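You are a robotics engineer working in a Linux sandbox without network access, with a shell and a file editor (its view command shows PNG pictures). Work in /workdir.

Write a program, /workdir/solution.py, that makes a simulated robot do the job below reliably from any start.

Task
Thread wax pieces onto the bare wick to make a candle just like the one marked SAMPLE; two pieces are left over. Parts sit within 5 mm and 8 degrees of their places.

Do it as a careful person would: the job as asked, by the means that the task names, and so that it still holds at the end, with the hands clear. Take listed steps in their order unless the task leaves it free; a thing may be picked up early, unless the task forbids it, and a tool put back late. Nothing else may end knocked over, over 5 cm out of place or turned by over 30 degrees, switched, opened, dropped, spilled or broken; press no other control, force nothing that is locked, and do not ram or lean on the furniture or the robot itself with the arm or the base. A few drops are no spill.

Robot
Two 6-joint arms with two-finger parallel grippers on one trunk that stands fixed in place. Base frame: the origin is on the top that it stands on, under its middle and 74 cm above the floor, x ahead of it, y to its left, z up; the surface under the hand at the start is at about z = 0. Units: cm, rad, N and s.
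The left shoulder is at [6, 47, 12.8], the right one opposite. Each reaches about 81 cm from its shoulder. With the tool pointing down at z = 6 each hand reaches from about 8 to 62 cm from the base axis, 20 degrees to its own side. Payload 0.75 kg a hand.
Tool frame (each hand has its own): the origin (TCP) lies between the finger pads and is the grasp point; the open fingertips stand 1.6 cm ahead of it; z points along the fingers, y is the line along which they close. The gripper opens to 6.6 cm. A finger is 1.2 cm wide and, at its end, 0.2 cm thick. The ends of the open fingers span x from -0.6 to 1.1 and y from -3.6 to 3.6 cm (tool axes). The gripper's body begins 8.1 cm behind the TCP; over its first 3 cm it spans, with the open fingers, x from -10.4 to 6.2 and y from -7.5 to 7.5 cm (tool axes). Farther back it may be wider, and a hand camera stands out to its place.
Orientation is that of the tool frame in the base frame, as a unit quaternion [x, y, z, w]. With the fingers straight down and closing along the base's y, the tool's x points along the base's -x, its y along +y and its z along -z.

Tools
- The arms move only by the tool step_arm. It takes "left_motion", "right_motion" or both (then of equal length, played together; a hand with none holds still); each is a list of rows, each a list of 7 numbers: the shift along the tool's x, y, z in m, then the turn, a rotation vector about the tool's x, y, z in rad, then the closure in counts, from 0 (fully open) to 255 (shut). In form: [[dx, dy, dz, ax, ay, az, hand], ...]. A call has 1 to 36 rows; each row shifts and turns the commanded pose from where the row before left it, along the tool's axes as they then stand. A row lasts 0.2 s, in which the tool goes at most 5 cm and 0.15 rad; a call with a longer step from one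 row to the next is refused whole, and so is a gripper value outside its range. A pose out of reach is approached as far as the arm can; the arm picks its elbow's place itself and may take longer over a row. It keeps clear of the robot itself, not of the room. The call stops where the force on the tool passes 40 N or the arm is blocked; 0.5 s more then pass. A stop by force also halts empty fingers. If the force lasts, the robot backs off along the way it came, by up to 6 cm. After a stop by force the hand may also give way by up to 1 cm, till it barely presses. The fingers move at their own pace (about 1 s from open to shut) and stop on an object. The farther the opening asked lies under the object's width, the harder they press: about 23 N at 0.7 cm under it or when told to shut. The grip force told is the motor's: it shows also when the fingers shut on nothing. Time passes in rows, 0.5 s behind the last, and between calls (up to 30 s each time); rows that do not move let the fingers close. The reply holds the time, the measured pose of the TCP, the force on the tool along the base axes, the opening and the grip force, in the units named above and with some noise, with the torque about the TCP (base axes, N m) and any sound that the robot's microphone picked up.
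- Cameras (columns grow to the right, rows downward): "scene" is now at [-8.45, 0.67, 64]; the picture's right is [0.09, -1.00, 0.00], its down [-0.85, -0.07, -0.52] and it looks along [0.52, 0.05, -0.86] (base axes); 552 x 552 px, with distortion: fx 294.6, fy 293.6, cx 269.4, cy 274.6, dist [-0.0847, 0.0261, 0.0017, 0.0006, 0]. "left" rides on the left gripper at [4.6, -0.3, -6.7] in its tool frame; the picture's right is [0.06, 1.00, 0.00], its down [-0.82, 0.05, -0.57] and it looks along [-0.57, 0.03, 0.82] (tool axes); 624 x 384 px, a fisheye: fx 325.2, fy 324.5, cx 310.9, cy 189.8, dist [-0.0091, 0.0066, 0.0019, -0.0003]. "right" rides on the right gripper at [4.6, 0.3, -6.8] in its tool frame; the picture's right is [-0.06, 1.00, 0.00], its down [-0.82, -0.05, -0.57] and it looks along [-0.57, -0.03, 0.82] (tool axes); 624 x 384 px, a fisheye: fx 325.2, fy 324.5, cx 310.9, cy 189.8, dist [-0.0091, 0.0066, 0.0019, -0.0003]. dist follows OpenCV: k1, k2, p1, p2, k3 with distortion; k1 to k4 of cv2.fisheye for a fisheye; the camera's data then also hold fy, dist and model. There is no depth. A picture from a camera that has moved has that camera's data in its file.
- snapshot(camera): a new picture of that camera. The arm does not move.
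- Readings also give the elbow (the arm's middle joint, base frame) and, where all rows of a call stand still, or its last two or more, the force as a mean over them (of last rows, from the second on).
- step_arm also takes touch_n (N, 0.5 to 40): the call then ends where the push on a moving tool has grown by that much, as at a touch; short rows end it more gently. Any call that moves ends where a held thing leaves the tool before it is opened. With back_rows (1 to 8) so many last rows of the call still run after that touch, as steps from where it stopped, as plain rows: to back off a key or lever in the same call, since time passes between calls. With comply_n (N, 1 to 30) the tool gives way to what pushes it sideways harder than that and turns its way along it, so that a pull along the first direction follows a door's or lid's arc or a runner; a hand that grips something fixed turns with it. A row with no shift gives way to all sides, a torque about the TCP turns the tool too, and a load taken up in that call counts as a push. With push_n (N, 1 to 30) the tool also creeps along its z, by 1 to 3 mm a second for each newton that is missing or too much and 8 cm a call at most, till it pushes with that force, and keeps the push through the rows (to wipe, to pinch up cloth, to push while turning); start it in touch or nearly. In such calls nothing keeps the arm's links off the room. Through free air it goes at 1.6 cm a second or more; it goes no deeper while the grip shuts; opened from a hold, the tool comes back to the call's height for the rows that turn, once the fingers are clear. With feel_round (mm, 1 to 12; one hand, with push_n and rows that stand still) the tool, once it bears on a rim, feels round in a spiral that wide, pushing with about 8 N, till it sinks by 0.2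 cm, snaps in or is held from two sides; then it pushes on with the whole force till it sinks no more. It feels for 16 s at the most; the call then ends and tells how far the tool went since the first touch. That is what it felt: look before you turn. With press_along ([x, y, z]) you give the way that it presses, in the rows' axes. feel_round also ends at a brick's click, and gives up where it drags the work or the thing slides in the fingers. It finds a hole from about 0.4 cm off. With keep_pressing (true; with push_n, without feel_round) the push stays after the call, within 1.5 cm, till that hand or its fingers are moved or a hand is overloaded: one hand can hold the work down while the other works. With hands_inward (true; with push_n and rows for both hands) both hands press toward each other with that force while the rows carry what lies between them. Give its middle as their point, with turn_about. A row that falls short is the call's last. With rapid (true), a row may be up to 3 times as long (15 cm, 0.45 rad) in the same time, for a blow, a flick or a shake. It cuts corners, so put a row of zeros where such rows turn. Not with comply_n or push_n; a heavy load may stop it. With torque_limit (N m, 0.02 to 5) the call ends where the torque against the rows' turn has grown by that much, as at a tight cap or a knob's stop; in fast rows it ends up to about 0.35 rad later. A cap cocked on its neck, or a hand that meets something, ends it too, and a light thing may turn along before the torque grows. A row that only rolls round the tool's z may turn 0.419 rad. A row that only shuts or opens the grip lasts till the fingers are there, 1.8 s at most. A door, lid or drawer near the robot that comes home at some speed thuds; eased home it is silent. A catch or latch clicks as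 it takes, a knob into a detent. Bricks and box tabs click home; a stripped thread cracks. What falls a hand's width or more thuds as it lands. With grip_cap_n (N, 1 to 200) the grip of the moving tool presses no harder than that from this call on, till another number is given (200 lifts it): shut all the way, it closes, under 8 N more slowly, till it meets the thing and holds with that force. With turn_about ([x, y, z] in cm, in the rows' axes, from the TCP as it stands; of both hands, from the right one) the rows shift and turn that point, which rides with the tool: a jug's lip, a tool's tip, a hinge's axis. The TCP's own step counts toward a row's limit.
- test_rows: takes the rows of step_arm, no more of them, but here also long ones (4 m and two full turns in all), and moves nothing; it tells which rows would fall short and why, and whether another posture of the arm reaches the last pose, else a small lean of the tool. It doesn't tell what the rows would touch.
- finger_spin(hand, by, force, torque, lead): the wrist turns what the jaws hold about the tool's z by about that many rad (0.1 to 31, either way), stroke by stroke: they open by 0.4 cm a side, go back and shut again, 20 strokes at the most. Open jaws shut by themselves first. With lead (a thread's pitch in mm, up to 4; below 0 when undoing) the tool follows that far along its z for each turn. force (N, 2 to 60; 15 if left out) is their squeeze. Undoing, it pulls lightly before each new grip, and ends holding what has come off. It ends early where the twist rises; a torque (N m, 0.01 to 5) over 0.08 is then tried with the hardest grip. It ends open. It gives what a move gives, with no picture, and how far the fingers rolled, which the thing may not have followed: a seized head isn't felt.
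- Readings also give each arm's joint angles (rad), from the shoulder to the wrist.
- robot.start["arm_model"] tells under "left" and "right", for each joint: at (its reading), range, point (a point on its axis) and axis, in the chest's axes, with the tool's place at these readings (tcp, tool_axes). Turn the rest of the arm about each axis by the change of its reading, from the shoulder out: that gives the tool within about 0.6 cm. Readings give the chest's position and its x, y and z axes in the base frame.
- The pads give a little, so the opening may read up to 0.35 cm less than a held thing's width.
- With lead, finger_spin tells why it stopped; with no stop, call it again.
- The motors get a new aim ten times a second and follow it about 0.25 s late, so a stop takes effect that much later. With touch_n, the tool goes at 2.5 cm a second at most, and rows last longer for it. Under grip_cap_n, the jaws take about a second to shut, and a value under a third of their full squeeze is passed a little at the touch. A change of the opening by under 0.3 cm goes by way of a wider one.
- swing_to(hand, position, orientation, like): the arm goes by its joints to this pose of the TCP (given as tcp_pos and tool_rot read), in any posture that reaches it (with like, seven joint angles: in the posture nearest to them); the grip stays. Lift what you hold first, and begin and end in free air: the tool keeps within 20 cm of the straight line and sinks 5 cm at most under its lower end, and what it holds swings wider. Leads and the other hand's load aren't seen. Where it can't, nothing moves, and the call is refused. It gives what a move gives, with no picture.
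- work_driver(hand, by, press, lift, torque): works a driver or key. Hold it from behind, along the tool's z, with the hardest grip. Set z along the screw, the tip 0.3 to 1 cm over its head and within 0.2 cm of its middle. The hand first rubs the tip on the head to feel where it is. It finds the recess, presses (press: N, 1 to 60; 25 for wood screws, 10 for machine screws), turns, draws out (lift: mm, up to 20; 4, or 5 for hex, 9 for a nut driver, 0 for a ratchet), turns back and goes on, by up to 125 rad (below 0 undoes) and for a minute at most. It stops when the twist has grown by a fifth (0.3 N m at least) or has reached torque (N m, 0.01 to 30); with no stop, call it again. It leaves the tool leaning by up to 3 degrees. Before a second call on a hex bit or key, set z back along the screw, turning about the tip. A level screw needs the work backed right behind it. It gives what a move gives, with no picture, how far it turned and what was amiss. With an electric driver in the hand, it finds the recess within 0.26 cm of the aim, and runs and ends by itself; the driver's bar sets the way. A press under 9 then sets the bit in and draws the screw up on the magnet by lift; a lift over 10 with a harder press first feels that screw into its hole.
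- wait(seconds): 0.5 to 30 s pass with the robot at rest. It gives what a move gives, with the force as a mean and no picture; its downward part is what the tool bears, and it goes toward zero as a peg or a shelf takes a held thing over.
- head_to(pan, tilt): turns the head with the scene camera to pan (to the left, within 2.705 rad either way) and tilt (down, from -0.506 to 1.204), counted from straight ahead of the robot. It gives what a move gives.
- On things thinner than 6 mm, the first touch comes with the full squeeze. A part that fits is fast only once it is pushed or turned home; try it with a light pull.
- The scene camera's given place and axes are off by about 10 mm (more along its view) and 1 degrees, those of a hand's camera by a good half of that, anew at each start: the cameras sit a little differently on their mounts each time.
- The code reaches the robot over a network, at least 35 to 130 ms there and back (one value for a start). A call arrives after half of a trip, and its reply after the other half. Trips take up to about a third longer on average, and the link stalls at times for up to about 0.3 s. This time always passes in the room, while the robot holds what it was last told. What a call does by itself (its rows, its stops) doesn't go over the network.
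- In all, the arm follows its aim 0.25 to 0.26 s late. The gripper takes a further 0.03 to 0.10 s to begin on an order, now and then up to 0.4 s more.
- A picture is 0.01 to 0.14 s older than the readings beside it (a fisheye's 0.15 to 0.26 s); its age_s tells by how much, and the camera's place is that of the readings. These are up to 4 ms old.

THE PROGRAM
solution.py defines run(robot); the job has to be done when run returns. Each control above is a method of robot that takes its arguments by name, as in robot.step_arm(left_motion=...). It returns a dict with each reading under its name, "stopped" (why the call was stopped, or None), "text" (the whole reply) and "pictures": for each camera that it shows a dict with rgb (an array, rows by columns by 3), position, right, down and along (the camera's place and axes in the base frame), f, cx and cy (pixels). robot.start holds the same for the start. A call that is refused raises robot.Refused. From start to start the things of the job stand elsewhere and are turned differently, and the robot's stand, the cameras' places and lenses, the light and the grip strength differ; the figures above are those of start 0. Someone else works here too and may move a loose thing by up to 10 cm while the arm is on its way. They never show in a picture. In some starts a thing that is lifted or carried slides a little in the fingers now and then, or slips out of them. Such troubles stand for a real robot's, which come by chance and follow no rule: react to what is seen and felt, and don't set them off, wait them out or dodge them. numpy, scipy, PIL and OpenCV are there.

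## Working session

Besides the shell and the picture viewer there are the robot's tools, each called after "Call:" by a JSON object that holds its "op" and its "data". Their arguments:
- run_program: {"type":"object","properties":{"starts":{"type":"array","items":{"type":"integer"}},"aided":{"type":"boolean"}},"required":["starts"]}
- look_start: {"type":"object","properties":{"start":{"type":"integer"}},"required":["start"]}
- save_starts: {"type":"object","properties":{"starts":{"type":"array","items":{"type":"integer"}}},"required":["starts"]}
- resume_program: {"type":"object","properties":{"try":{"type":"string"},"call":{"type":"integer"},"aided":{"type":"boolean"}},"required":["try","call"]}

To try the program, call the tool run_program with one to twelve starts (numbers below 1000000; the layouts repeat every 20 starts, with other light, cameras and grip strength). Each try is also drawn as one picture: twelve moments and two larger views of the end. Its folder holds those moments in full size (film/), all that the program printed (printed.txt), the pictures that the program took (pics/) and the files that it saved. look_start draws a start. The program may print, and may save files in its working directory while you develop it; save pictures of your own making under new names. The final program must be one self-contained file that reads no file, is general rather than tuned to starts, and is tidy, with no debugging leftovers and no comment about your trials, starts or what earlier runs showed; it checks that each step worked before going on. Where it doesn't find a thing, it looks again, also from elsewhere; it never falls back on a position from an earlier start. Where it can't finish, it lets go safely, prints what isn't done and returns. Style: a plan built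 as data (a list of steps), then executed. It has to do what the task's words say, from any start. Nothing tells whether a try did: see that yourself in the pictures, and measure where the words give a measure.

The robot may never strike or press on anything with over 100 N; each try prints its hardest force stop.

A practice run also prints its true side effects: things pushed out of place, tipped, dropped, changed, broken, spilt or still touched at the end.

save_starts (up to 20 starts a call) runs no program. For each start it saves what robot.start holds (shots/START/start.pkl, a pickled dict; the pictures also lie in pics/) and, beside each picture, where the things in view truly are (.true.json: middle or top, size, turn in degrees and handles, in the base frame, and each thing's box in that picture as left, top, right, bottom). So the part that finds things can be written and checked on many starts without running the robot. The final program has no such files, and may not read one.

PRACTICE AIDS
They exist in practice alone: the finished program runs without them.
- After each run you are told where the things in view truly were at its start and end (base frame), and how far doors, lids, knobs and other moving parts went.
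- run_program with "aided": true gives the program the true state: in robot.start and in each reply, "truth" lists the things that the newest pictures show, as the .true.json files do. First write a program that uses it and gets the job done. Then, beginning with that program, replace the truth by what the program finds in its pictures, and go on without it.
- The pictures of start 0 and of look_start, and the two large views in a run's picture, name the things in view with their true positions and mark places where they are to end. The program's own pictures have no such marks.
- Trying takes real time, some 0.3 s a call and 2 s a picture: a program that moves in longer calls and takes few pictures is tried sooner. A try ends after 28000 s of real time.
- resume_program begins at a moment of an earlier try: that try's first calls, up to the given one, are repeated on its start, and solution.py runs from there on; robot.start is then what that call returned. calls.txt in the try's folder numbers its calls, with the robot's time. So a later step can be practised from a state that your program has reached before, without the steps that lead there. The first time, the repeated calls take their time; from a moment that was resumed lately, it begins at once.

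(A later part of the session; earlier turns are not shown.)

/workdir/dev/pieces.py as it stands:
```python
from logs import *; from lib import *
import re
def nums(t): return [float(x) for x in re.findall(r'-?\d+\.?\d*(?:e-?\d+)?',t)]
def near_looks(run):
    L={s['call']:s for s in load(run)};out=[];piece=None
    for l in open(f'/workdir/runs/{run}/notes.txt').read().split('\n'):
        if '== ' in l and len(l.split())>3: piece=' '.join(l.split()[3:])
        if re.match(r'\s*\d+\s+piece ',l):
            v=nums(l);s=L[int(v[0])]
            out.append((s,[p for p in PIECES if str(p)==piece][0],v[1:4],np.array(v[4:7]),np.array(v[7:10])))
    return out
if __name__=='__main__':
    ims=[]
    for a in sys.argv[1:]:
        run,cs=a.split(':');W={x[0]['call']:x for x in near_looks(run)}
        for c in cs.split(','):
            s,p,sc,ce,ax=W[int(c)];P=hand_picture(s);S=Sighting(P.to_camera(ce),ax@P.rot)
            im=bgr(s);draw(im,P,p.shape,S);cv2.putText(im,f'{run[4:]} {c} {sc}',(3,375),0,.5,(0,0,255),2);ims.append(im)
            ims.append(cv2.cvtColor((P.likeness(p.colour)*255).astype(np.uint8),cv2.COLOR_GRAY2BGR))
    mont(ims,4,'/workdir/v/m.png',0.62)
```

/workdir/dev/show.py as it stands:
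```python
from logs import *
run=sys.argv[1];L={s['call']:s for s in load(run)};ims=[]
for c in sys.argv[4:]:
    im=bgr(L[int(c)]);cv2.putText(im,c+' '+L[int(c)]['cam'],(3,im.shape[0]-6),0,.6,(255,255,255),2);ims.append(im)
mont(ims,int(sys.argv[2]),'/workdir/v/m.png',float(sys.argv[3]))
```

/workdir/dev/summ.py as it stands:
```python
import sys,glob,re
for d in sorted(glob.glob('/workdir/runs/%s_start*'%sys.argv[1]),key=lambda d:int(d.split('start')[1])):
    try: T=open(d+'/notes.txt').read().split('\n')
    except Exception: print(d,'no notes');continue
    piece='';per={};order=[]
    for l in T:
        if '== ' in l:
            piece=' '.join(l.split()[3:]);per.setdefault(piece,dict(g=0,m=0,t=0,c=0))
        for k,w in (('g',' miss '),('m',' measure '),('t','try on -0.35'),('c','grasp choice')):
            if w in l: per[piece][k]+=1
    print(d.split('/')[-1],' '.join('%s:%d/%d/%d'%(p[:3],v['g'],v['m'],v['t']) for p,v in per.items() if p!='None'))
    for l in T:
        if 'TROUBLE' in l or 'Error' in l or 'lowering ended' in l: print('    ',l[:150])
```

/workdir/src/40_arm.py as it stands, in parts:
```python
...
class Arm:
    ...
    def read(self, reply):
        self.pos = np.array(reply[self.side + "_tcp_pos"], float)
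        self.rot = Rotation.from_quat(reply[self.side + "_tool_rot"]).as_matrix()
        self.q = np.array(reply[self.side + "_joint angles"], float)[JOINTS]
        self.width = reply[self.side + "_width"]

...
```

Call:
{"op": "run_program", "data": {"starts": [7,10,12,13,14,17,18,0], "aided": true}}

```text
start 7: the program ran to its end; ended at 487 s after 270 calls; force stops 0; side effects: none; picture: runs/017_start7/film.png
truly, at the start (base frame, cm): wick dish middle [27.5, 3.6, 8.9], turned -92.0 degrees; blue wax disc middle [10.6, -5.5, 0.8], turned -104.0 degrees; white wax bead middle [9.3, 25.5, 1.1], turned -168.0 degrees; pink wax disc middle [36.6, 31.0, 1.7], turned -175.0 degrees; yellow wax bead middle [36.1, -14.7, 2.0], turned 175.0 degrees; green wax disc middle [23.6, 34.6, 1.7], turned 25.0 degrees; purple wax bead middle [27.7, -23.6, 2.0], turned -105.0 degrees; orange wax disc middle [44.2, -20.3, 0.8], turned -63.0 degrees; red wax cone middle [11.9, 12.2, 1.1], turned 153.0 degrees; colour board middle [26.5, -16.0, 0.5], turned -90.0 degrees; white wax disc middle [34.5, 20.2, 1.7], turned -86.0 degrees; green wax bead middle [20.1, -22.4, 2.0], turned -90.0 degrees; wax board middle [27.6, 26.1, 0.5], turned -86.0 degrees; sample candle middle [49.0, 0.4, 8.9], turned -110.0 degrees
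truly, at the end (base frame, cm): wick dish middle [27.5, 3.6, 8.9], turned -92.0 degrees; blue wax disc middle [27.5, 3.7, 2.6], turned -149.0 degrees; white wax bead middle [27.6, 3.5, 4.4], turned 151.0 degrees; pink wax disc middle [24.4, 1.8, 4.3], turned 125.0 degrees; yellow wax bead middle [36.1, -14.7, 2.0], turned 175.0 degrees; green wax disc middle [23.7, 34.6, 1.7], turned 25.0 degrees; purple wax bead middle [27.7, -23.6, 2.0], turned -105.0 degrees; orange wax disc middle [44.2, -20.3, 0.8], turned -63.0 degrees; red wax cone middle [11.9, 12.2, 1.1], turned 153.0 degrees; wax board middle [27.7, 26.1, 0.5], turned -86.0 degrees; white wax disc middle [34.5, 20.2, 1.7], turned -86.0 degrees; green wax bead middle [20.1, -22.4, 2.0], turned -90.0 degrees; colour board middle [26.5, -16.0, 0.5], turned -90.0 degrees
let_go: the pink disc does not show on top of the stack
reach_for: the pink disc is not where it was
reach_for: the pink disc is not where it was
find: the pink disc is nowhere in view
reach_for: the pink disc is not where it was
reach_for: the pink disc is not where it was
find: the pink disc is nowhere in view
reach_for: the pink disc is not where it was
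Not done: still to be threaded are the pink disc, the yellow bead, the green disc, the purple bead, the orange small disc, the red cone.

start 10: the program ran to its end; ended at 847 s after 493 calls; force stops 0; side effects: none; picture: runs/017_start10/film.png
truly, at the start (base frame, cm): wick dish middle [17.9, -2.6, 8.9], turned -166.0 degrees; blue wax disc middle [31.5, -5.5, 0.8], turned -10.0 degrees; white wax bead middle [35.1, 23.9, 2.0], turned 55.0 degrees; pink wax disc middle [9.8, 18.4, 0.8], turned -33.0 degrees; yellow wax bead middle [38.1, -15.9, 1.7], turned 34.0 degrees; green wax disc middle [23.1, 35.0, 0.8], turned 152.0 degrees; purple wax bead middle [10.5, -22.8, 1.1], turned 156.0 degrees; orange wax disc middle [31.2, -42.8, 0.8], turned -78.0 degrees; red wax cone middle [40.5, -3.6, 1.1], turned -154.0 degrees; white wax disc middle [34.8, 9.8, 1.7], turned -93.0 degrees; wax board middle [28.7, 16.5, 0.5], turned -93.0 degrees; sample candle middle [50.2, -18.9, 8.9], turned -105.0 degrees; colour board middle [27.2, -24.9, 0.5], turned -90.0 degrees; green wax bead middle [20.7, -31.3, 2.0], turned -90.0 degrees
truly, at the end (base frame, cm): wick dish middle [18.0, -2.5, 8.9], turned -166.0 degrees; blue wax disc middle [17.9, -2.4, 2.5], turned -25.0 degrees; white wax bead middle [18.1, -2.6, 4.4], turned 61.0 degrees; pink wax disc middle [18.0, -2.6, 6.2], turned 18.0 degrees; yellow wax bead middle [18.1, -2.6, 8.1], turned 59.0 degrees; green wax disc middle [18.0, -2.6, 9.9], turned -159.0 degrees; purple wax bead middle [18.1, -2.5, 11.8], turned -162.0 degrees; orange wax disc middle [18.1, -2.5, 13.6], turned -62.0 degrees; red wax cone middle [18.1, -2.6, 15.5], turned -132.0 degrees; green wax bead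 middle [20.7, -31.3, 2.0], turned -90.0 degrees; colour board middle [27.2, -24.9, 0.5], turned -90.0 degrees; sample candle middle [50.2, -18.9, 8.9], turned -105.0 degrees; wax board middle [28.7, 16.5, 0.5], turned -93.0 degrees; white wax disc middle [34.8, 9.8, 1.7], turned -93.0 degrees
thread: the right arm fell short (held back)
reach_for: the yellow bead is not where it was
thread: the yellow bead is not between the fingers
thread: the yellow bead is not between the fingers
reach_for: the yellow bead is not where it was
find: the yellow bead is nowhere in view
reach_for: the yellow bead is not where it was
reach_for: the orange small disc is not where it was
The candle matches the sample.

start 12: the program ran to its end; ended at 597 s after 368 calls; force stops 0; side effects: none; picture: runs/017_start12/film.png
truly, at the start (base frame, cm): wick dish middle [24.2, 0.7, 8.9], turned 36.0 degrees; blue wax disc middle [42.9, -28.6, 0.8], turned -178.0 degrees; white wax bead middle [10.7, 11.3, 1.7], turned 142.0 degrees; pink wax disc middle [-4.1, 24.7, 0.8], turned 28.0 degrees; yellow wax bead middle [30.7, -22.4, 2.0], turned 69.0 degrees; green wax disc middle [27.7, 22.3, 1.7], turned -54.0 degrees; purple wax bead middle [23.5, -15.1, 2.0], turned -179.0 degrees; orange wax disc middle [-1.1, -11.3, 0.8], turned -37.0 degrees; red wax cone middle [39.4, 6.7, 1.1], turned -10.0 degrees; white wax disc middle [27.9, 14.6, 1.7], turned -90.0 degrees; sample candle middle [43.7, -7.5, 8.9], turned -76.0 degrees; colour board middle [21.5, -21.0, 0.5], turned -90.0 degrees; wax board middle [21.5, 21.0, 0.5], turned -90.0 degrees; green wax bead middle [15.1, -27.4, 2.0], turned -90.0 degrees
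truly, at the end (base frame, cm): wick dish middle [24.2, 0.7, 8.9], turned 36.0 degrees; blue wax disc middle [24.2, 0.7, 2.5], turned -105.0 degrees; white wax bead middle [24.3, 0.6, 4.4], turned -109.0 degrees; pink wax disc middle [24.2, 0.6, 6.2], turned 28.0 degrees; yellow wax bead middle [24.3, 0.6, 8.1], turned 50.0 degrees; green wax disc middle [24.2, 0.6, 9.9], turned -27.0 degrees; purple wax bead middle [24.3, 0.7, 11.8], turned -127.0 degrees; orange wax disc middle [24.3, 0.7, 13.6], turned -26.0 degrees; red wax cone middle [24.3, 0.7, 15.5], turned -14.0 degrees; green wax bead middle [15.1, -27.4, 2.0], turned -90.0 degrees; colour board middle [21.5, -21.0, 0.5], turned -90.0 degrees; wax board middle [21.6, 21.0, 0.5], turned -90.0 degrees; white wax disc middle [28.0, 14.6, 1.7], turned -90.0 degrees; sample candle middle [43.7, -7.5, 8.9], turned -76.0 degrees
The candle matches the sample.

start 13: the program ran to its end; ended at 572 s after 365 calls; force stops 0; side effects: none; picture: runs/017_start13/film.png
truly, at the start (base frame, cm): wick dish middle [22.7, -4.6, 8.9], turned -161.0 degrees; blue wax disc middle [40.7, -42.4, 0.8], turned 149.0 degrees; white wax bead middle [8.6, -16.9, 1.1], turned 176.0 degrees; pink wax disc middle [15.5, 26.7, 1.4], turned 132.0 degrees; yellow wax bead middle [32.3, -27.8, 2.0], turned -164.0 degrees; green wax disc middle [15.4, 9.7, 1.4], turned 69.0 degrees; purple wax bead middle [15.7, -22.0, 1.7], turned 28.0 degrees; orange wax disc middle [36.1, -4.0, 0.8], turned 94.0 degrees; red wax cone middle [1.5, 13.7, 1.1], turned 160.0 degrees; green wax bead middle [20.1, -32.4, 2.0], turned -90.0 degrees; colour board middle [26.5, -26.0, 0.5], turned -90.0 degrees; sample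 candle middle [50.4, -16.5, 8.9], turned -107.0 degrees; wax board middle [26.5, 16.0, 0.5], turned -90.0 degrees
truly, at the end (base frame, cm): wick dish middle [22.9, -4.5, 8.9], turned -163.0 degrees; blue wax disc middle [22.8, -4.5, 2.5], turned -127.0 degrees; white wax bead middle [23.0, -4.5, 4.4], turned -149.0 degrees; pink wax disc middle [22.9, -4.4, 6.2], turned -93.0 degrees; yellow wax bead middle [23.0, -4.5, 8.1], turned -173.0 degrees; green wax disc middle [22.8, -4.5, 9.9], turned 44.0 degrees; purple wax bead middle [23.0, -4.5, 11.8], turned 69.0 degrees; orange wax disc middle [22.9, -4.6, 13.6], turned 116.0 degrees; red wax cone middle [22.8, -4.5, 15.5], turned -131.0 degrees; green wax bead middle [20.1, -32.4, 2.0], turned -90.0 degrees; colour board middle [26.5, -26.0, 0.5], turned -90.0 degrees; wax board middle [26.5, 16.0, 0.5], turned -90.0 degrees; sample candle middle [50.4, -16.5, 8.9], turned -107.0 degrees; white wax disc middle [32.9, 9.6, 1.7], turned -90.0 degrees
thread: the left arm fell short (held back)
The candle matches the sample.

start 14: the program ran to its end; ended at 598 s after 374 calls; force stops 0; side effects: none; picture: runs/017_start14/film.png
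truly, at the start (base frame, cm): wick dish middle [29.4, -7.0, 8.9], turned -109.0 degrees; blue wax disc middle [43.3, -37.0, 0.8], turned 132.0 degrees; white wax bead middle [19.8, 15.9, 2.0], turned 104.0 degrees; pink wax disc middle [45.4, 23.3, 0.8], turned -20.0 degrees; yellow wax bead middle [9.1, -7.6, 1.1], turned -151.0 degrees; green wax disc middle [29.8, 32.8, 0.8], turned -87.0 degrees; purple wax bead middle [28.6, -24.0, 2.0], turned -56.0 degrees; orange wax disc middle [14.5, -0.3, 0.8], turned -177.0 degrees; red wax cone middle [32.6, 21.8, 2.0], turned -134.0 degrees; white wax disc middle [32.9, 9.6, 1.7], turned -90.0 degrees; wax board middle [26.5, 16.0, 0.5], turned -90.0 degrees; sample candle middle [48.8, -22.9, 8.9], turned -58.0 degrees; colour board middle [25.7, -27.5, 0.5], turned -89.0 degrees; green wax bead middle [19.4, -34.0, 2.0], turned -89.0 degrees
truly, at the end (base frame, cm): wick dish middle [29.4, -7.0, 8.9], turned -109.0 degrees; blue wax disc middle [29.5, -6.9, 2.5], turned 100.0 degrees; white wax bead middle [29.4, -6.8, 4.4], turned 148.0 degrees; pink wax disc middle [29.5, -6.9, 6.2], turned -24.0 degrees; yellow wax bead middle [29.5, -6.9, 8.1], turned 154.0 degrees; green wax disc middle [29.5, -6.9, 9.9], turned -167.0 degrees; purple wax bead middle [29.5, -6.8, 11.8], turned 4.0 degrees; orange wax disc middle [29.4, -6.9, 13.6], turned -132.0 degrees; red wax cone middle [29.4, -7.0, 15.5], turned -111.0 degrees; green wax bead middle [19.4, -34.0, 2.0], turned -89.0 degrees; colour board middle [25.7, -27.5, 0.5], turned -89.0 degrees; sample candle middle [48.8, -22.9, 8.9], turned -58.0 degrees; wax board middle [26.6, 16.0, 0.5], turned -90.0 degrees; white wax disc middle [33.0, 9.5, 1.7],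 turned -90.0 degrees
reach_for: the blue disc is not where it was
The candle matches the sample.

start 17: the program ran to its end; ended at 576 s after 357 calls; force stops 0; side effects: none; picture: runs/017_start17/film.png
truly, at the start (base frame, cm): wick dish middle [33.3, -0.3, 8.9], turned -30.0 degrees; blue wax disc middle [46.6, 4.3, 0.8], turned 34.0 degrees; white wax bead middle [28.0, -15.8, 2.0], turned 171.0 degrees; pink wax disc middle [14.9, 7.7, 0.8], turned -72.0 degrees; yellow wax bead middle [38.6, -14.2, 2.0], turned -14.0 degrees; green wax disc middle [28.3, 16.4, 1.7], turned 41.0 degrees; purple wax bead middle [32.4, -38.3, 1.1], turned 100.0 degrees; orange wax disc middle [40.1, -35.6, 0.8], turned 50.0 degrees; red wax cone middle [46.9, 26.0, 1.1], turned -97.0 degrees; colour board middle [31.5, -21.0, 0.5], turned -90.0 degrees; white wax disc middle [38.6, 15.9, 1.7], turned -90.0 degrees; green wax bead middle [25.1, -27.4, 2.0], turned -90.0 degrees; sample candle middle [53.9, -11.2, 8.9], turned -76.0 degrees; wax board middle [32.2, 22.3, 0.5], turned -90.0 degrees
truly, at the end (base frame, cm): wick dish middle [33.4, -0.3, 8.9], turned -30.0 degrees; blue wax disc middle [33.4, -0.2, 2.5], turned 22.0 degrees; white wax bead middle [33.3, -0.4, 4.4], turned -135.0 degrees; pink wax disc middle [33.3, -0.4, 6.2], turned -103.0 degrees; yellow wax bead middle [33.3, -0.3, 8.1], turned -15.0 degrees; green wax disc middle [33.3, -0.3, 9.9], turned 78.0 degrees; purple wax bead middle [33.3, -0.3, 11.8], turned -176.0 degrees; orange wax disc middle [33.3, -0.3, 13.6], turned 134.0 degrees; red wax cone middle [33.3, -0.3, 15.5], turned -98.0 degrees; green wax bead middle [25.1, -27.4, 2.0], turned -90.0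 degrees; wax board middle [32.2, 22.3, 0.5], turned -90.0 degrees; colour board middle [31.5, -21.0, 0.5], turned -90.0 degrees; white wax disc middle [38.5, 15.9, 1.7], turned -90.0 degrees; sample candle middle [53.9, -11.2, 8.9], turned -76.0 degrees
reach_for: the pink disc is not where it was
The candle matches the sample.

start 18: the program ran to its end; ended at 537 s after 342 calls; force stops 0; side effects: none; picture: runs/017_start18/film.png
truly, at the start (base frame, cm): wick dish middle [33.0, -1.4, 8.9], turned 104.0 degrees; blue wax disc middle [30.5, -40.4, 0.8], turned 180.0 degrees; white wax bead middle [15.0, -1.6, 1.1], turned 72.0 degrees; pink wax disc middle [27.0, 37.3, 0.8], turned -174.0 degrees; yellow wax bead middle [16.2, -15.0, 1.1], turned -136.0 degrees; green wax disc middle [47.6, 28.4, 0.8], turned -142.0 degrees; purple wax bead middle [48.6, -24.9, 1.1], turned 117.0 degrees; orange wax disc middle [46.3, 2.4, 0.8], turned -138.0 degrees; red wax cone middle [20.0, 16.3, 1.6], turned -2.0 degrees; white wax disc middle [37.9, 14.6, 1.7], turned -90.0 degrees; wax board middle [31.5, 21.0, 0.5], turned -90.0 degrees; colour board middle [31.5, -21.0, 0.5], turned -90.0 degrees; green wax bead middle [25.1, -27.4, 2.0], turned -90.0 degrees; sample candle middle [55.8, -12.5, 8.9], turned -96.0 degrees
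truly, at the end (base frame, cm): wick dish middle [33.0, -1.4, 8.9], turned 105.0 degrees; blue wax disc middle [33.0, -1.5, 2.5], turned -92.0 degrees; white wax bead middle [33.0, -1.5, 4.4], turned 24.0 degrees; pink wax disc middle [33.0, -1.5, 6.2], turned -146.0 degrees; yellow wax bead middle [33.0, -1.4, 8.1], turned -102.0 degrees; green wax disc middle [33.0, -1.4, 9.9], turned -143.0 degrees; purple wax bead middle [33.0, -1.4, 11.8], turned 176.0 degrees; orange wax disc middle [33.0, -1.4, 13.6], turned -120.0 degrees; red wax cone middle [33.0, -1.5, 15.5], turned -54.0 degrees; green wax bead middle [25.1, -27.4, 2.0], turned -90.0 degrees; colour board middle [31.5, -21.0, 0.5], turned -90.0 degrees; wax board middle [31.5, 21.0, 0.5], turned -90.0 degrees; white wax disc middle [37.9, 14.6, 1.7], turned -90.0 degrees; sample candle middle [55.8, -12.5, 8.9], turned -96.0 degrees
The candle matches the sample.

start 0: the program ran to its end; ended at 514 s after 335 calls; force stops 0; side effects: none; picture: runs/017_start0/film.png
truly, at the start (base frame, cm): wick dish middle [29.4, 5.2, 8.9], turned -70.0 degrees; blue wax disc middle [10.4, 2.3, 0.8], turned 93.0 degrees; white wax bead middle [29.8, 32.2, 2.0], turned -168.0 degrees; pink wax disc middle [43.9, 35.1, 0.8], turned -52.0 degrees; yellow wax bead middle [35.3, -34.9, 1.1], turned 77.0 degrees; green wax disc middle [11.4, 28.7, 0.8], turned 158.0 degrees; purple wax bead middle [26.2, -34.1, 1.1], turned -161.0 degrees; orange wax disc middle [31.3, -9.1, 1.7], turned 10.0 degrees; red wax cone middle [23.6, 42.1, 1.1], turned 152.0 degrees; white wax disc middle [30.5, 19.0, 1.7], turned -96.0 degrees; wax board middle [24.8, 26.1, 0.5], turned -96.0 degrees;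 colour board middle [26.5, -16.0, 0.5], turned -90.0 degrees; sample candle middle [48.0, -8.0, 8.9], turned -72.0 degrees; green wax bead middle [20.1, -22.4, 2.0], turned -90.0 degrees
truly, at the end (base frame, cm): wick dish middle [29.4, 5.1, 8.9], turned -70.0 degrees; blue wax disc middle [29.3, 5.1, 2.5], turned 162.0 degrees; white wax bead middle [29.3, 5.0, 4.4], turned 116.0 degrees; pink wax disc middle [29.3, 5.0, 6.2], turned -64.0 degrees; yellow wax bead middle [29.3, 5.1, 8.1], turned 177.0 degrees; green wax disc middle [29.3, 5.1, 9.9], turned -82.0 degrees; purple wax bead middle [29.3, 5.1, 11.8], turned -56.0 degrees; orange wax disc middle [29.3, 5.1, 13.6], turned 80.0 degrees; red wax cone middle [29.3, 5.1, 15.5], turned -147.0 degrees; wax board middle [24.8, 26.1, 0.5], turned -96.0 degrees; green wax bead middle [20.1, -22.4, 2.0], turned -90.0 degrees; white wax disc middle [30.5, 19.0, 1.7], turned -96.0 degrees; colour board middle [26.5, -16.0, 0.5], turned -90.0 degrees; sample candle middle [48.0, -8.0, 8.9], turned -72.0 degrees
The candle matches the sample.
```

```bash
cd /workdir/dev; python3 summ.py 017; grep -h peak ../runs/017*/notes.txt; awk '/== carry pink/{f=1} f' ../runs/017_start7/notes.txt | head -75 | cut -c1-230
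```

```text
017_start0 blu:1/4/1 whi:1/4/1 pin:1/4/1 yel:2/4/1 gre:2/4/1 pur:2/5/1 ora:1/5/1 red:2/4/1
017_start7 blu:1/5/1 whi:1/7/1 pin:1/7/1
      154 TROUBLE let_go the pink disc does not show on top of the stack
      171 TROUBLE reach_for the pink disc is not where it was
      179 TROUBLE reach_for the pink disc is not where it was
      213 TROUBLE find the pink disc is nowhere in view
      220 TROUBLE reach_for the pink disc is not where it was
      228 TROUBLE reach_for the pink disc is not where it was
      262 TROUBLE find the pink disc is nowhere in view
      269 TROUBLE reach_for the pink disc is not where it was
017_start10 blu:1/6/1 whi:1/4/1 pin:1/5/1 yel:3/6/1 gre:1/5/1 pur:1/5/1 ora:1/5/1 red:1/4/1
       57 TROUBLE thread the right arm fell short (held back)
      168 TROUBLE reach_for the yellow bead is not where it was
      194 TROUBLE thread the yellow bead is not between the fingers
      203 TROUBLE thread the yellow bead is not between the fingers
      224 TROUBLE reach_for the yellow bead is not where it was
      256 TROUBLE find the yellow bead is nowhere in view
      268 TROUBLE reach_for the yellow bead is not where it was
      408 TROUBLE reach_for the orange small disc is not where it was
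017_start12 blu:2/7/1 whi:1/6/1 pin:1/4/1 yel:1/4/1 gre:2/5/1 pur:1/4/1 ora:1/4/1 red:2/5/1
017_start13 blu:2/4/1 whi:2/4/1 pin:2/6/1 yel:2/4/1 gre:1/4/1 pur:2/4/1 ora:1/5/1 red:2/5/1
      291 TROUBLE thread the left arm fell short (held back)
017_start14 blu:1/4/1 whi:1/11/2 pin:1/4/1 yel:1/4/1 gre:1/4/1 pur:1/4/1 ora:1/5/1 red:1/4/1
       27 TROUBLE reach_for the blue disc is not where it was
017_start17 blu:1/6/1 whi:2/6/1 pin:1/4/1 yel:1/4/1 gre:1/6/1 pur:1/4/1 ora:1/4/1 red:1/4/1
      125 TROUBLE reach_for the pink disc is not where it was
017_start18 blu:2/4/1 whi:1/5/1 pin:1/5/1 yel:1/4/1 gre:1/5/1 pur:1/4/1 ora:1/4/1 red:1/5/1
 335 peak MB 156 cpu 51.16
 493 peak MB 174 cpu 95.03
 368 peak MB 159 cpu 56.94
 365 peak MB 156 cpu 49.81
 374 peak MB 157 cpu 63.65
 357 peak MB 157 cpu 64.41
 342 peak MB 157 cpu 56.14
 270 peak MB 179 cpu 48.24
 122 == carry pink disc
 122   heading 4 depth 12.40 fall 0.30
 122   travel left [27.64  3.78 23.05] gap 4.23 1
 123 == thread pink disc
 123   travel right [14.18 -3.45 29.  ] gap 7.10 1
 125   dish 0.84 0.96 [26.83  3.27  0.87] [ 0.02 -0.02  1.  ] wick 0.84
 126   held 0.68 0.97 1.00 [ 0.81 -0.02  1.44] [-0.77 -0.   -0.64] 5.20
 127   measure 0.98 0.96 1.00 wick 0.73 0.49 rough [ 0.59 -0.27  2.4 ] aside [2.49 0.69] gap 1.14 tilt -0.05 creep [-0.17  0.13 -0.07] tip [25.21  2.7  19.09]
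 128   come down 0 [ 0.12 -0.07 -0.01] lag [-5. -9.  2.  7. -3. -5.] [-1  1  1  1 -1 -1]
 129   come down 0 [ 0.   -0.04  0.05] lag [ -5. -10.   4.   6.  -4.  -5.] [-1  1  1  1 -1 -1]
 130   held 0.74 0.97 1.00 [ 0.8  -0.    1.48] [-0.77 -0.01 -0.64] 5.20
 131   measure 1.00 0.94 1.00 wick 0.70 0.50 rough [-1.82 -0.96  2.05] aside [0.41 0.16] gap 0.31 tilt -4.17 creep [-0.18  0.11  0.07] tip [24.8   2.42 19.54]
 132   come down 0 [-0.16 -0.05  0.  ] lag [-9. -8.  1.  9.  1. -8.] [-1  1  1  1 -1 -1]
 133   come down 1 [ 0.04 -0.05 -0.08] lag [-9. -9.  2. 10.  3. -9.] [-1  1  1  1 -1 -1]
 134   come down 2 [-0.01  0.11  0.21] lag [ -8.  -7.   4.  13.  -3. -12.] [-1  1  1  1 -1 -1]
 135   held 0.72 0.98 1.00 [0.79 0.   1.5 ] [-0.77 -0.01 -0.64] 5.20
 136   measure 0.95 0.96 1.00 wick 0.66 0.48 rough [-2.05 -0.93  2.47] aside [0.41 0.29] gap 0.60 tilt -2.14 creep [-0.11  0.13  0.08] tip [24.44  2.25 19.77]
 137   come down 0 [ 0.12 -0.04 -0.26] lag [ -5. -13.   3.   8.  -2.  -5.] [-1  1  1  1 -1 -1]
 138   come down 1 [-0.13 -0.13  0.05] lag [ -8. -13.   4.   8.   0.  -4.] [-1  1  1  1 -1 -1]
 139   come down 2 [-0.02  0.05  0.05] lag [ -8. -11.   2.   6.   1.  -6.] [-1  1  1  1 -1 -1]
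 140   held 0.75 0.97 1.00 [ 0.8  -0.    1.49] [-0.77 -0.01 -0.64] 5.20
 141   measure 0.97 0.96 1.00 wick 0.65 0.50 rough [-2.72 -1.25  2.77] aside [0.21 0.18] gap 0.51 tilt -2.52 creep [-0.12  0.11  0.14] tip [24.19  2.1  19.97]
 142   come down 0 [-0.06  0.05  0.05] lag [-8. -9. -1.  5.  3. -3.] [-1  1  1  1 -1 -1]
 143   held 0.69 0.98 1.00 [0.79 0.   1.5 ] [-0.77 -0.02 -0.64] 5.20
 144   measure 1.00 0.95 1.00 wick 0.63 0.51 rough [-2.91 -1.34  2.75] aside [0.1  0.13] gap 0.38 tilt -3.77 creep [-0.12  0.14  0.01] tip [24.04  2.04 20.1 ]
 146   held 0.70 0.97 1.00 [0.79 0.   1.5 ] [-0.77 -0.01 -0.64] 5.20
 147   measure 0.97 0.95 1.00 wick 0.65 0.53 rough [-2.85 -1.24  2.08] aside [0.22 0.24] gap -0.44 tilt -2.91 creep [-0.19  0.09  0.04] tip [23.92  2.02 20.3 ]
 147   try on -0.35 gap -0.44 turned 0.08
 149   held 0.71 0.97 1.00 [ 0.79 -0.    1.49] [-0.77 -0.01 -0.64] 5.20
 150   measure 0.93 0.95 1.00 wick 0.60 0.52 rough [-2.84 -1.25  1.3 ] aside [0.19 0.18] gap -1.32 tilt -4.39 creep [-0.16  0.13  0.11] tip [23.99  2.08 20.41]
 150   try on -1.20 gap -1.32 turned 0.42
 151 == let_go pink disc
 154   top 0.21 0.52 [-1.26 -0.62 -1.01]
 154 TROUBLE let_go the pink disc does not show on top of the stack
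 154 == get_clear pink disc
 154   travel right [ 32. -42.  28.] gap 5.09 1
 155   travel left [32. 42. 28.] gap 6.50 1
 156 == find pink disc
 157 dishes [47.71  0.18  1.25] [27.53  3.29  1.25]
 157 survey ['green disc [24. 34.]', 'green bead [ 20. -23.]', 'orange small disc [ 43. -20.]', 'pink disc [26.  2.]', 'purple bead [ 28. -24.]', 'red cone [12. 12.]', 'white disc [35. 20.]', 'yellow bead [ 36. -15.]']
 157   travel left [20.94 16.76 29.  ] gap 17.39 1
 159   dish 0.73 0.81 [28.19  3.2   1.12] [-0.03  0.01  1.  ] wick 0.73
 160   top 0.39 0.52 [-2.34 -0.1  -0.67]
 160   travel left [32. 42. 28.] gap 17.39 1
 161   travel right [ 21.66 -10.48  29.  ] gap 17.39 1
 163   dish 0.90 0.62 [27.06  3.22  1.12] [ 0.02 -0.02  1.  ] wick 0.73
 164   top 0.10 0.72 [-2.23 -1.   -1.28]
 164   travel right [ 32. -42.  28.] gap 17.39 1
 165 == reach_for pink disc
 165   grasp choice right cost 20.17 swing -30.00 lean 46.00
 166   travel right [14.96 -6.93 10.41] gap 3.69 1
 168   piece 0.89 0.94 1.00 [24.63  1.3   4.03] [-0.69 -0.37  0.62]
 168   grasp choice right cost 4.73 swing -30.00 lean 28.00
 169   travel right [18.67 -3.28 12.75] gap 2.25 1
 171   piece 0.00 0.00 1.00 [24.63  1.3   4.03] [-0.69 -0.37  0.62]
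 171 TROUBLE reach_for the pink disc is not where it was
 171 == get_clear pink disc
 171   travel right [ 32. -42.  28.] gap 3.12 1
 172 == find pink disc
 173 dishes [47.81  0.4   1.25] [27.53  3.29  1.25]
 173 survey ['green disc [24. 34.]', 'green bead [ 20. -23.]', 'orange small disc [ 43. -20.]', 'pink disc [26.  2.]', 'purple bead [ 28. -24.]', 'red cone [12. 12.]', 'white disc [35. 20.]', 'yellow bead [ 36. -15.]']
 173 == reach_for pink disc
 173   grasp choice right cost 22.13 swing -30.00 lean 46.00
 174   travel right [14.95 -6.94 10.41] gap 3.69 1
 176   piece 0.91 0.94 1.00 [24.57  1.27  4.05] [-0.69 -0.36  0.63]
 176   grasp choice right cost 6.82 swing -30.00 lean 28.00
 177   travel right [18.61 -3.3  12.77] gap 2.15 1
 179   piece 0.00 0.00 1.00 [24.57  1.27  4.05] [-0.69 -0.36  0.63]
 179 TROUBLE reach_for the pink disc is not where it was
 179 == get_clear pink disc
 179   travel right [ 32. -42.  28.] gap 3.04 1
 180 == find pink disc
 181 dishes [47.81  0.21  1.25] [27.53  3.3   1.25]
 181 survey ['green disc [24. 34.]', 'green bead [ 20. -23.]', 'orange small disc [ 43. -20.]', 'purple bead [ 28. -24.]', 'red cone [12. 12.]', 'white disc [35. 20.]', 'yellow bead [ 36. -15.]']
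 187   travel left [20.94 16.76 29.  ] gap 17.39 1
```

```bash
cd /workdir/dev; python3 show.py 017_start7 3 0.8 126 130 149 127 150 154 168 171 157; grep -E "grasp choice|held|== take" ../runs/017_start7/notes.txt | head -30 | cut -c1-150;  python3 - <<'E'
from pieces import *
import collections
D=[]
for d in sorted(glob.glob('/workdir/runs/01[67]_*')):
    if not os.path.exists(d+'/notes.txt') if 'os' in globals() else False: continue
    try: T=open(d+'/notes.txt').read().split('\n')
    except Exception: continue
    e=[];first=[];f=True;pl=[]
    for l in T:
        if '== thread' in l: f=True
        if ' measure ' in l:
            v=nums(l);r=np.array(v[6:9]);a=np.array(v[9:11])
            if v[5]>0.35: e.append(np.linalg.norm(r[:2]-a));pl.append(v[5])
            if f: first.append(np.linalg.norm(a));f=False
    print(d[-12:],'rough-aside max %.2f med %.2f'%(max(e),np.median(e)),'first aside',np.round(first,1),'own plain min %.2f med %.2f'%(min(pl),np.median(pl)))
E
```

```text
  22   grasp choice right cost 2.26 swing 30.00 lean 28.00
  25   grasp choice right cost 1.27 swing 30.40 lean 28.00
  32 == take blue disc
  35   held 0.97 0.97 1.00 [ 0.56 -0.02  1.06] [-0.48 -0.01 -0.88] 5.25
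  39   held 0.95 0.98 1.00 [ 0.55 -0.01  1.09] [-0.48 -0.   -0.88] 5.25
  45   held 0.95 0.98 1.00 [ 0.55 -0.01  1.09] [-0.48 -0.   -0.88] 5.25
  49   held 0.94 0.98 1.00 [ 0.55 -0.01  1.09] [-0.48 -0.   -0.88] 5.25
  52   held 0.94 0.98 1.00 [ 0.55 -0.    1.08] [-0.48 -0.   -0.88] 5.25
  55   held 0.65 0.95 1.00 [0.6  0.05 0.9 ] [-0.51 -0.03 -0.86] 5.25
  63   grasp choice left cost 2.24 swing 60.00 lean 28.00
  66   grasp choice left cost 1.10 swing 61.66 lean 28.00
  72 == take white bead
  75   held 0.90 0.85 1.00 [ 0.63 -0.    1.01] [-0.48 -0.01 -0.88] 4.22
  81   held 0.92 0.93 1.00 [0.84 0.01 1.18] [-0.46 -0.01 -0.89] 4.23
  85   held 0.92 0.93 1.00 [0.83 0.01 1.19] [-0.46 -0.01 -0.89] 4.23
  88   held 0.93 0.93 1.00 [0.83 0.01 1.18] [-0.46 -0.01 -0.89] 4.23
  93   held 0.91 0.93 1.00 [0.83 0.01 1.19] [-0.46 -0.01 -0.89] 4.23
  96   held 0.85 0.92 1.00 [0.84 0.01 1.18] [-0.46 -0.01 -0.89] 4.23
  99   held 0.81 0.93 1.00 [0.82 0.01 1.19] [-0.47 -0.01 -0.89] 4.23
 102   held 0.79 0.93 1.00 [0.82 0.01 1.2 ] [-0.46 -0.01 -0.89] 4.23
 110   grasp choice left cost 4.76 swing -30.00 lean 46.00
 113   grasp choice left cost 3.80 swing -30.00 lean 46.00
 119 == take pink disc
 122   held 0.71 0.94 1.00 [ 0.45 -0.04  1.07] [-0.73  0.02 -0.68] 5.23
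 126   held 0.68 0.97 1.00 [ 0.81 -0.02  1.44] [-0.77 -0.   -0.64] 5.20
 130   held 0.74 0.97 1.00 [ 0.8  -0.    1.48] [-0.77 -0.01 -0.64] 5.20
 135   held 0.72 0.98 1.00 [0.79 0.   1.5 ] [-0.77 -0.01 -0.64] 5.20
 140   held 0.75 0.97 1.00 [ 0.8  -0.    1.49] [-0.77 -0.01 -0.64] 5.20
 143   held 0.69 0.98 1.00 [0.79 0.   1.5 ] [-0.77 -0.02 -0.64] 5.20
 146   held 0.70 0.97 1.00 [0.79 0.   1.5 ] [-0.77 -0.01 -0.64] 5.20
/016_start15 rough-aside max 1.42 med 0.56 first aside [0.7 0.4 0.5 0.9 0.5 0.6 0.7 0.4] own plain min 0.67 med 0.75
/016_start16 rough-aside max 3.87 med 0.36 first aside [1.  0.8 0.6 0.9 0.6 1.  0.6 0.6] own plain min 0.62 med 0.72
/016_start19 rough-aside max 1.97 med 0.61 first aside [0.7 0.7 0.5 0.7 0.5 0.8 1.  0.4] own plain min 0.67 med 0.74
s/016_start3 rough-aside max 1.27 med 0.57 first aside [0.4 0.6 0.5 0.5 0.8 0.7 0.5 0.8] own plain min 0.55 med 0.74
s/016_start7 rough-aside max 1.41 med 0.35 first aside [0.2 0.1 0.4 0.4 0.5 0.3 0.3 0.  0.3 0.6 0.1] own plain min 0.52 med 0.74
s/016_start8 rough-aside max 3.09 med 0.81 first aside [0.3 0.3 0.2 0.7 0.  0.9 0.2 0.1] own plain min 0.40 med 0.72
s/017_start0 rough-aside max 1.96 med 0.40 first aside [0.4 0.6 0.3 0.3 0.6 0.5 0.2 0.5] own plain min 0.66 med 0.72
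/017_start10 rough-aside max 4.33 med 0.79 first aside [1.1 0.8 1.1 1.  0.6 1.2 0.9 0.8 0.7] own plain min 0.67 med 0.79
/017_start12 rough-aside max 1.47 med 0.87 first aside [1.2 0.3 0.2 1.1 0.2 1.4 1.2 0.1] own plain min 0.64 med 0.74
/017_start13 rough-aside max 3.11 med 0.59 first aside [1.9 1.9 1.3 2.1 1.4 2.1 1.8 1.7 1.3] own plain min 0.43 med 0.74
/017_start14 rough-aside max 4.21 med 0.62 first aside [1.3 0.3 0.8 1.  0.8 1.  0.8 0.6] own plain min 0.56 med 0.76
/017_start17 rough-aside max 2.88 med 0.57 first aside [0.2 0.3 0.6 0.4 0.9 0.5 0.4 1. ] own plain min 0.56 med 0.73
/017_start18 rough-aside max 2.18 med 0.60 first aside [1.3 1.1 0.7 1.3 0.9 1.3 0.8 0.5] own plain min 0.55 med 0.71
s/017_start7 rough-aside max 3.41 med 0.97 first aside [0.3 0.2 2.6] own plain min 0.47 med 0.57
```

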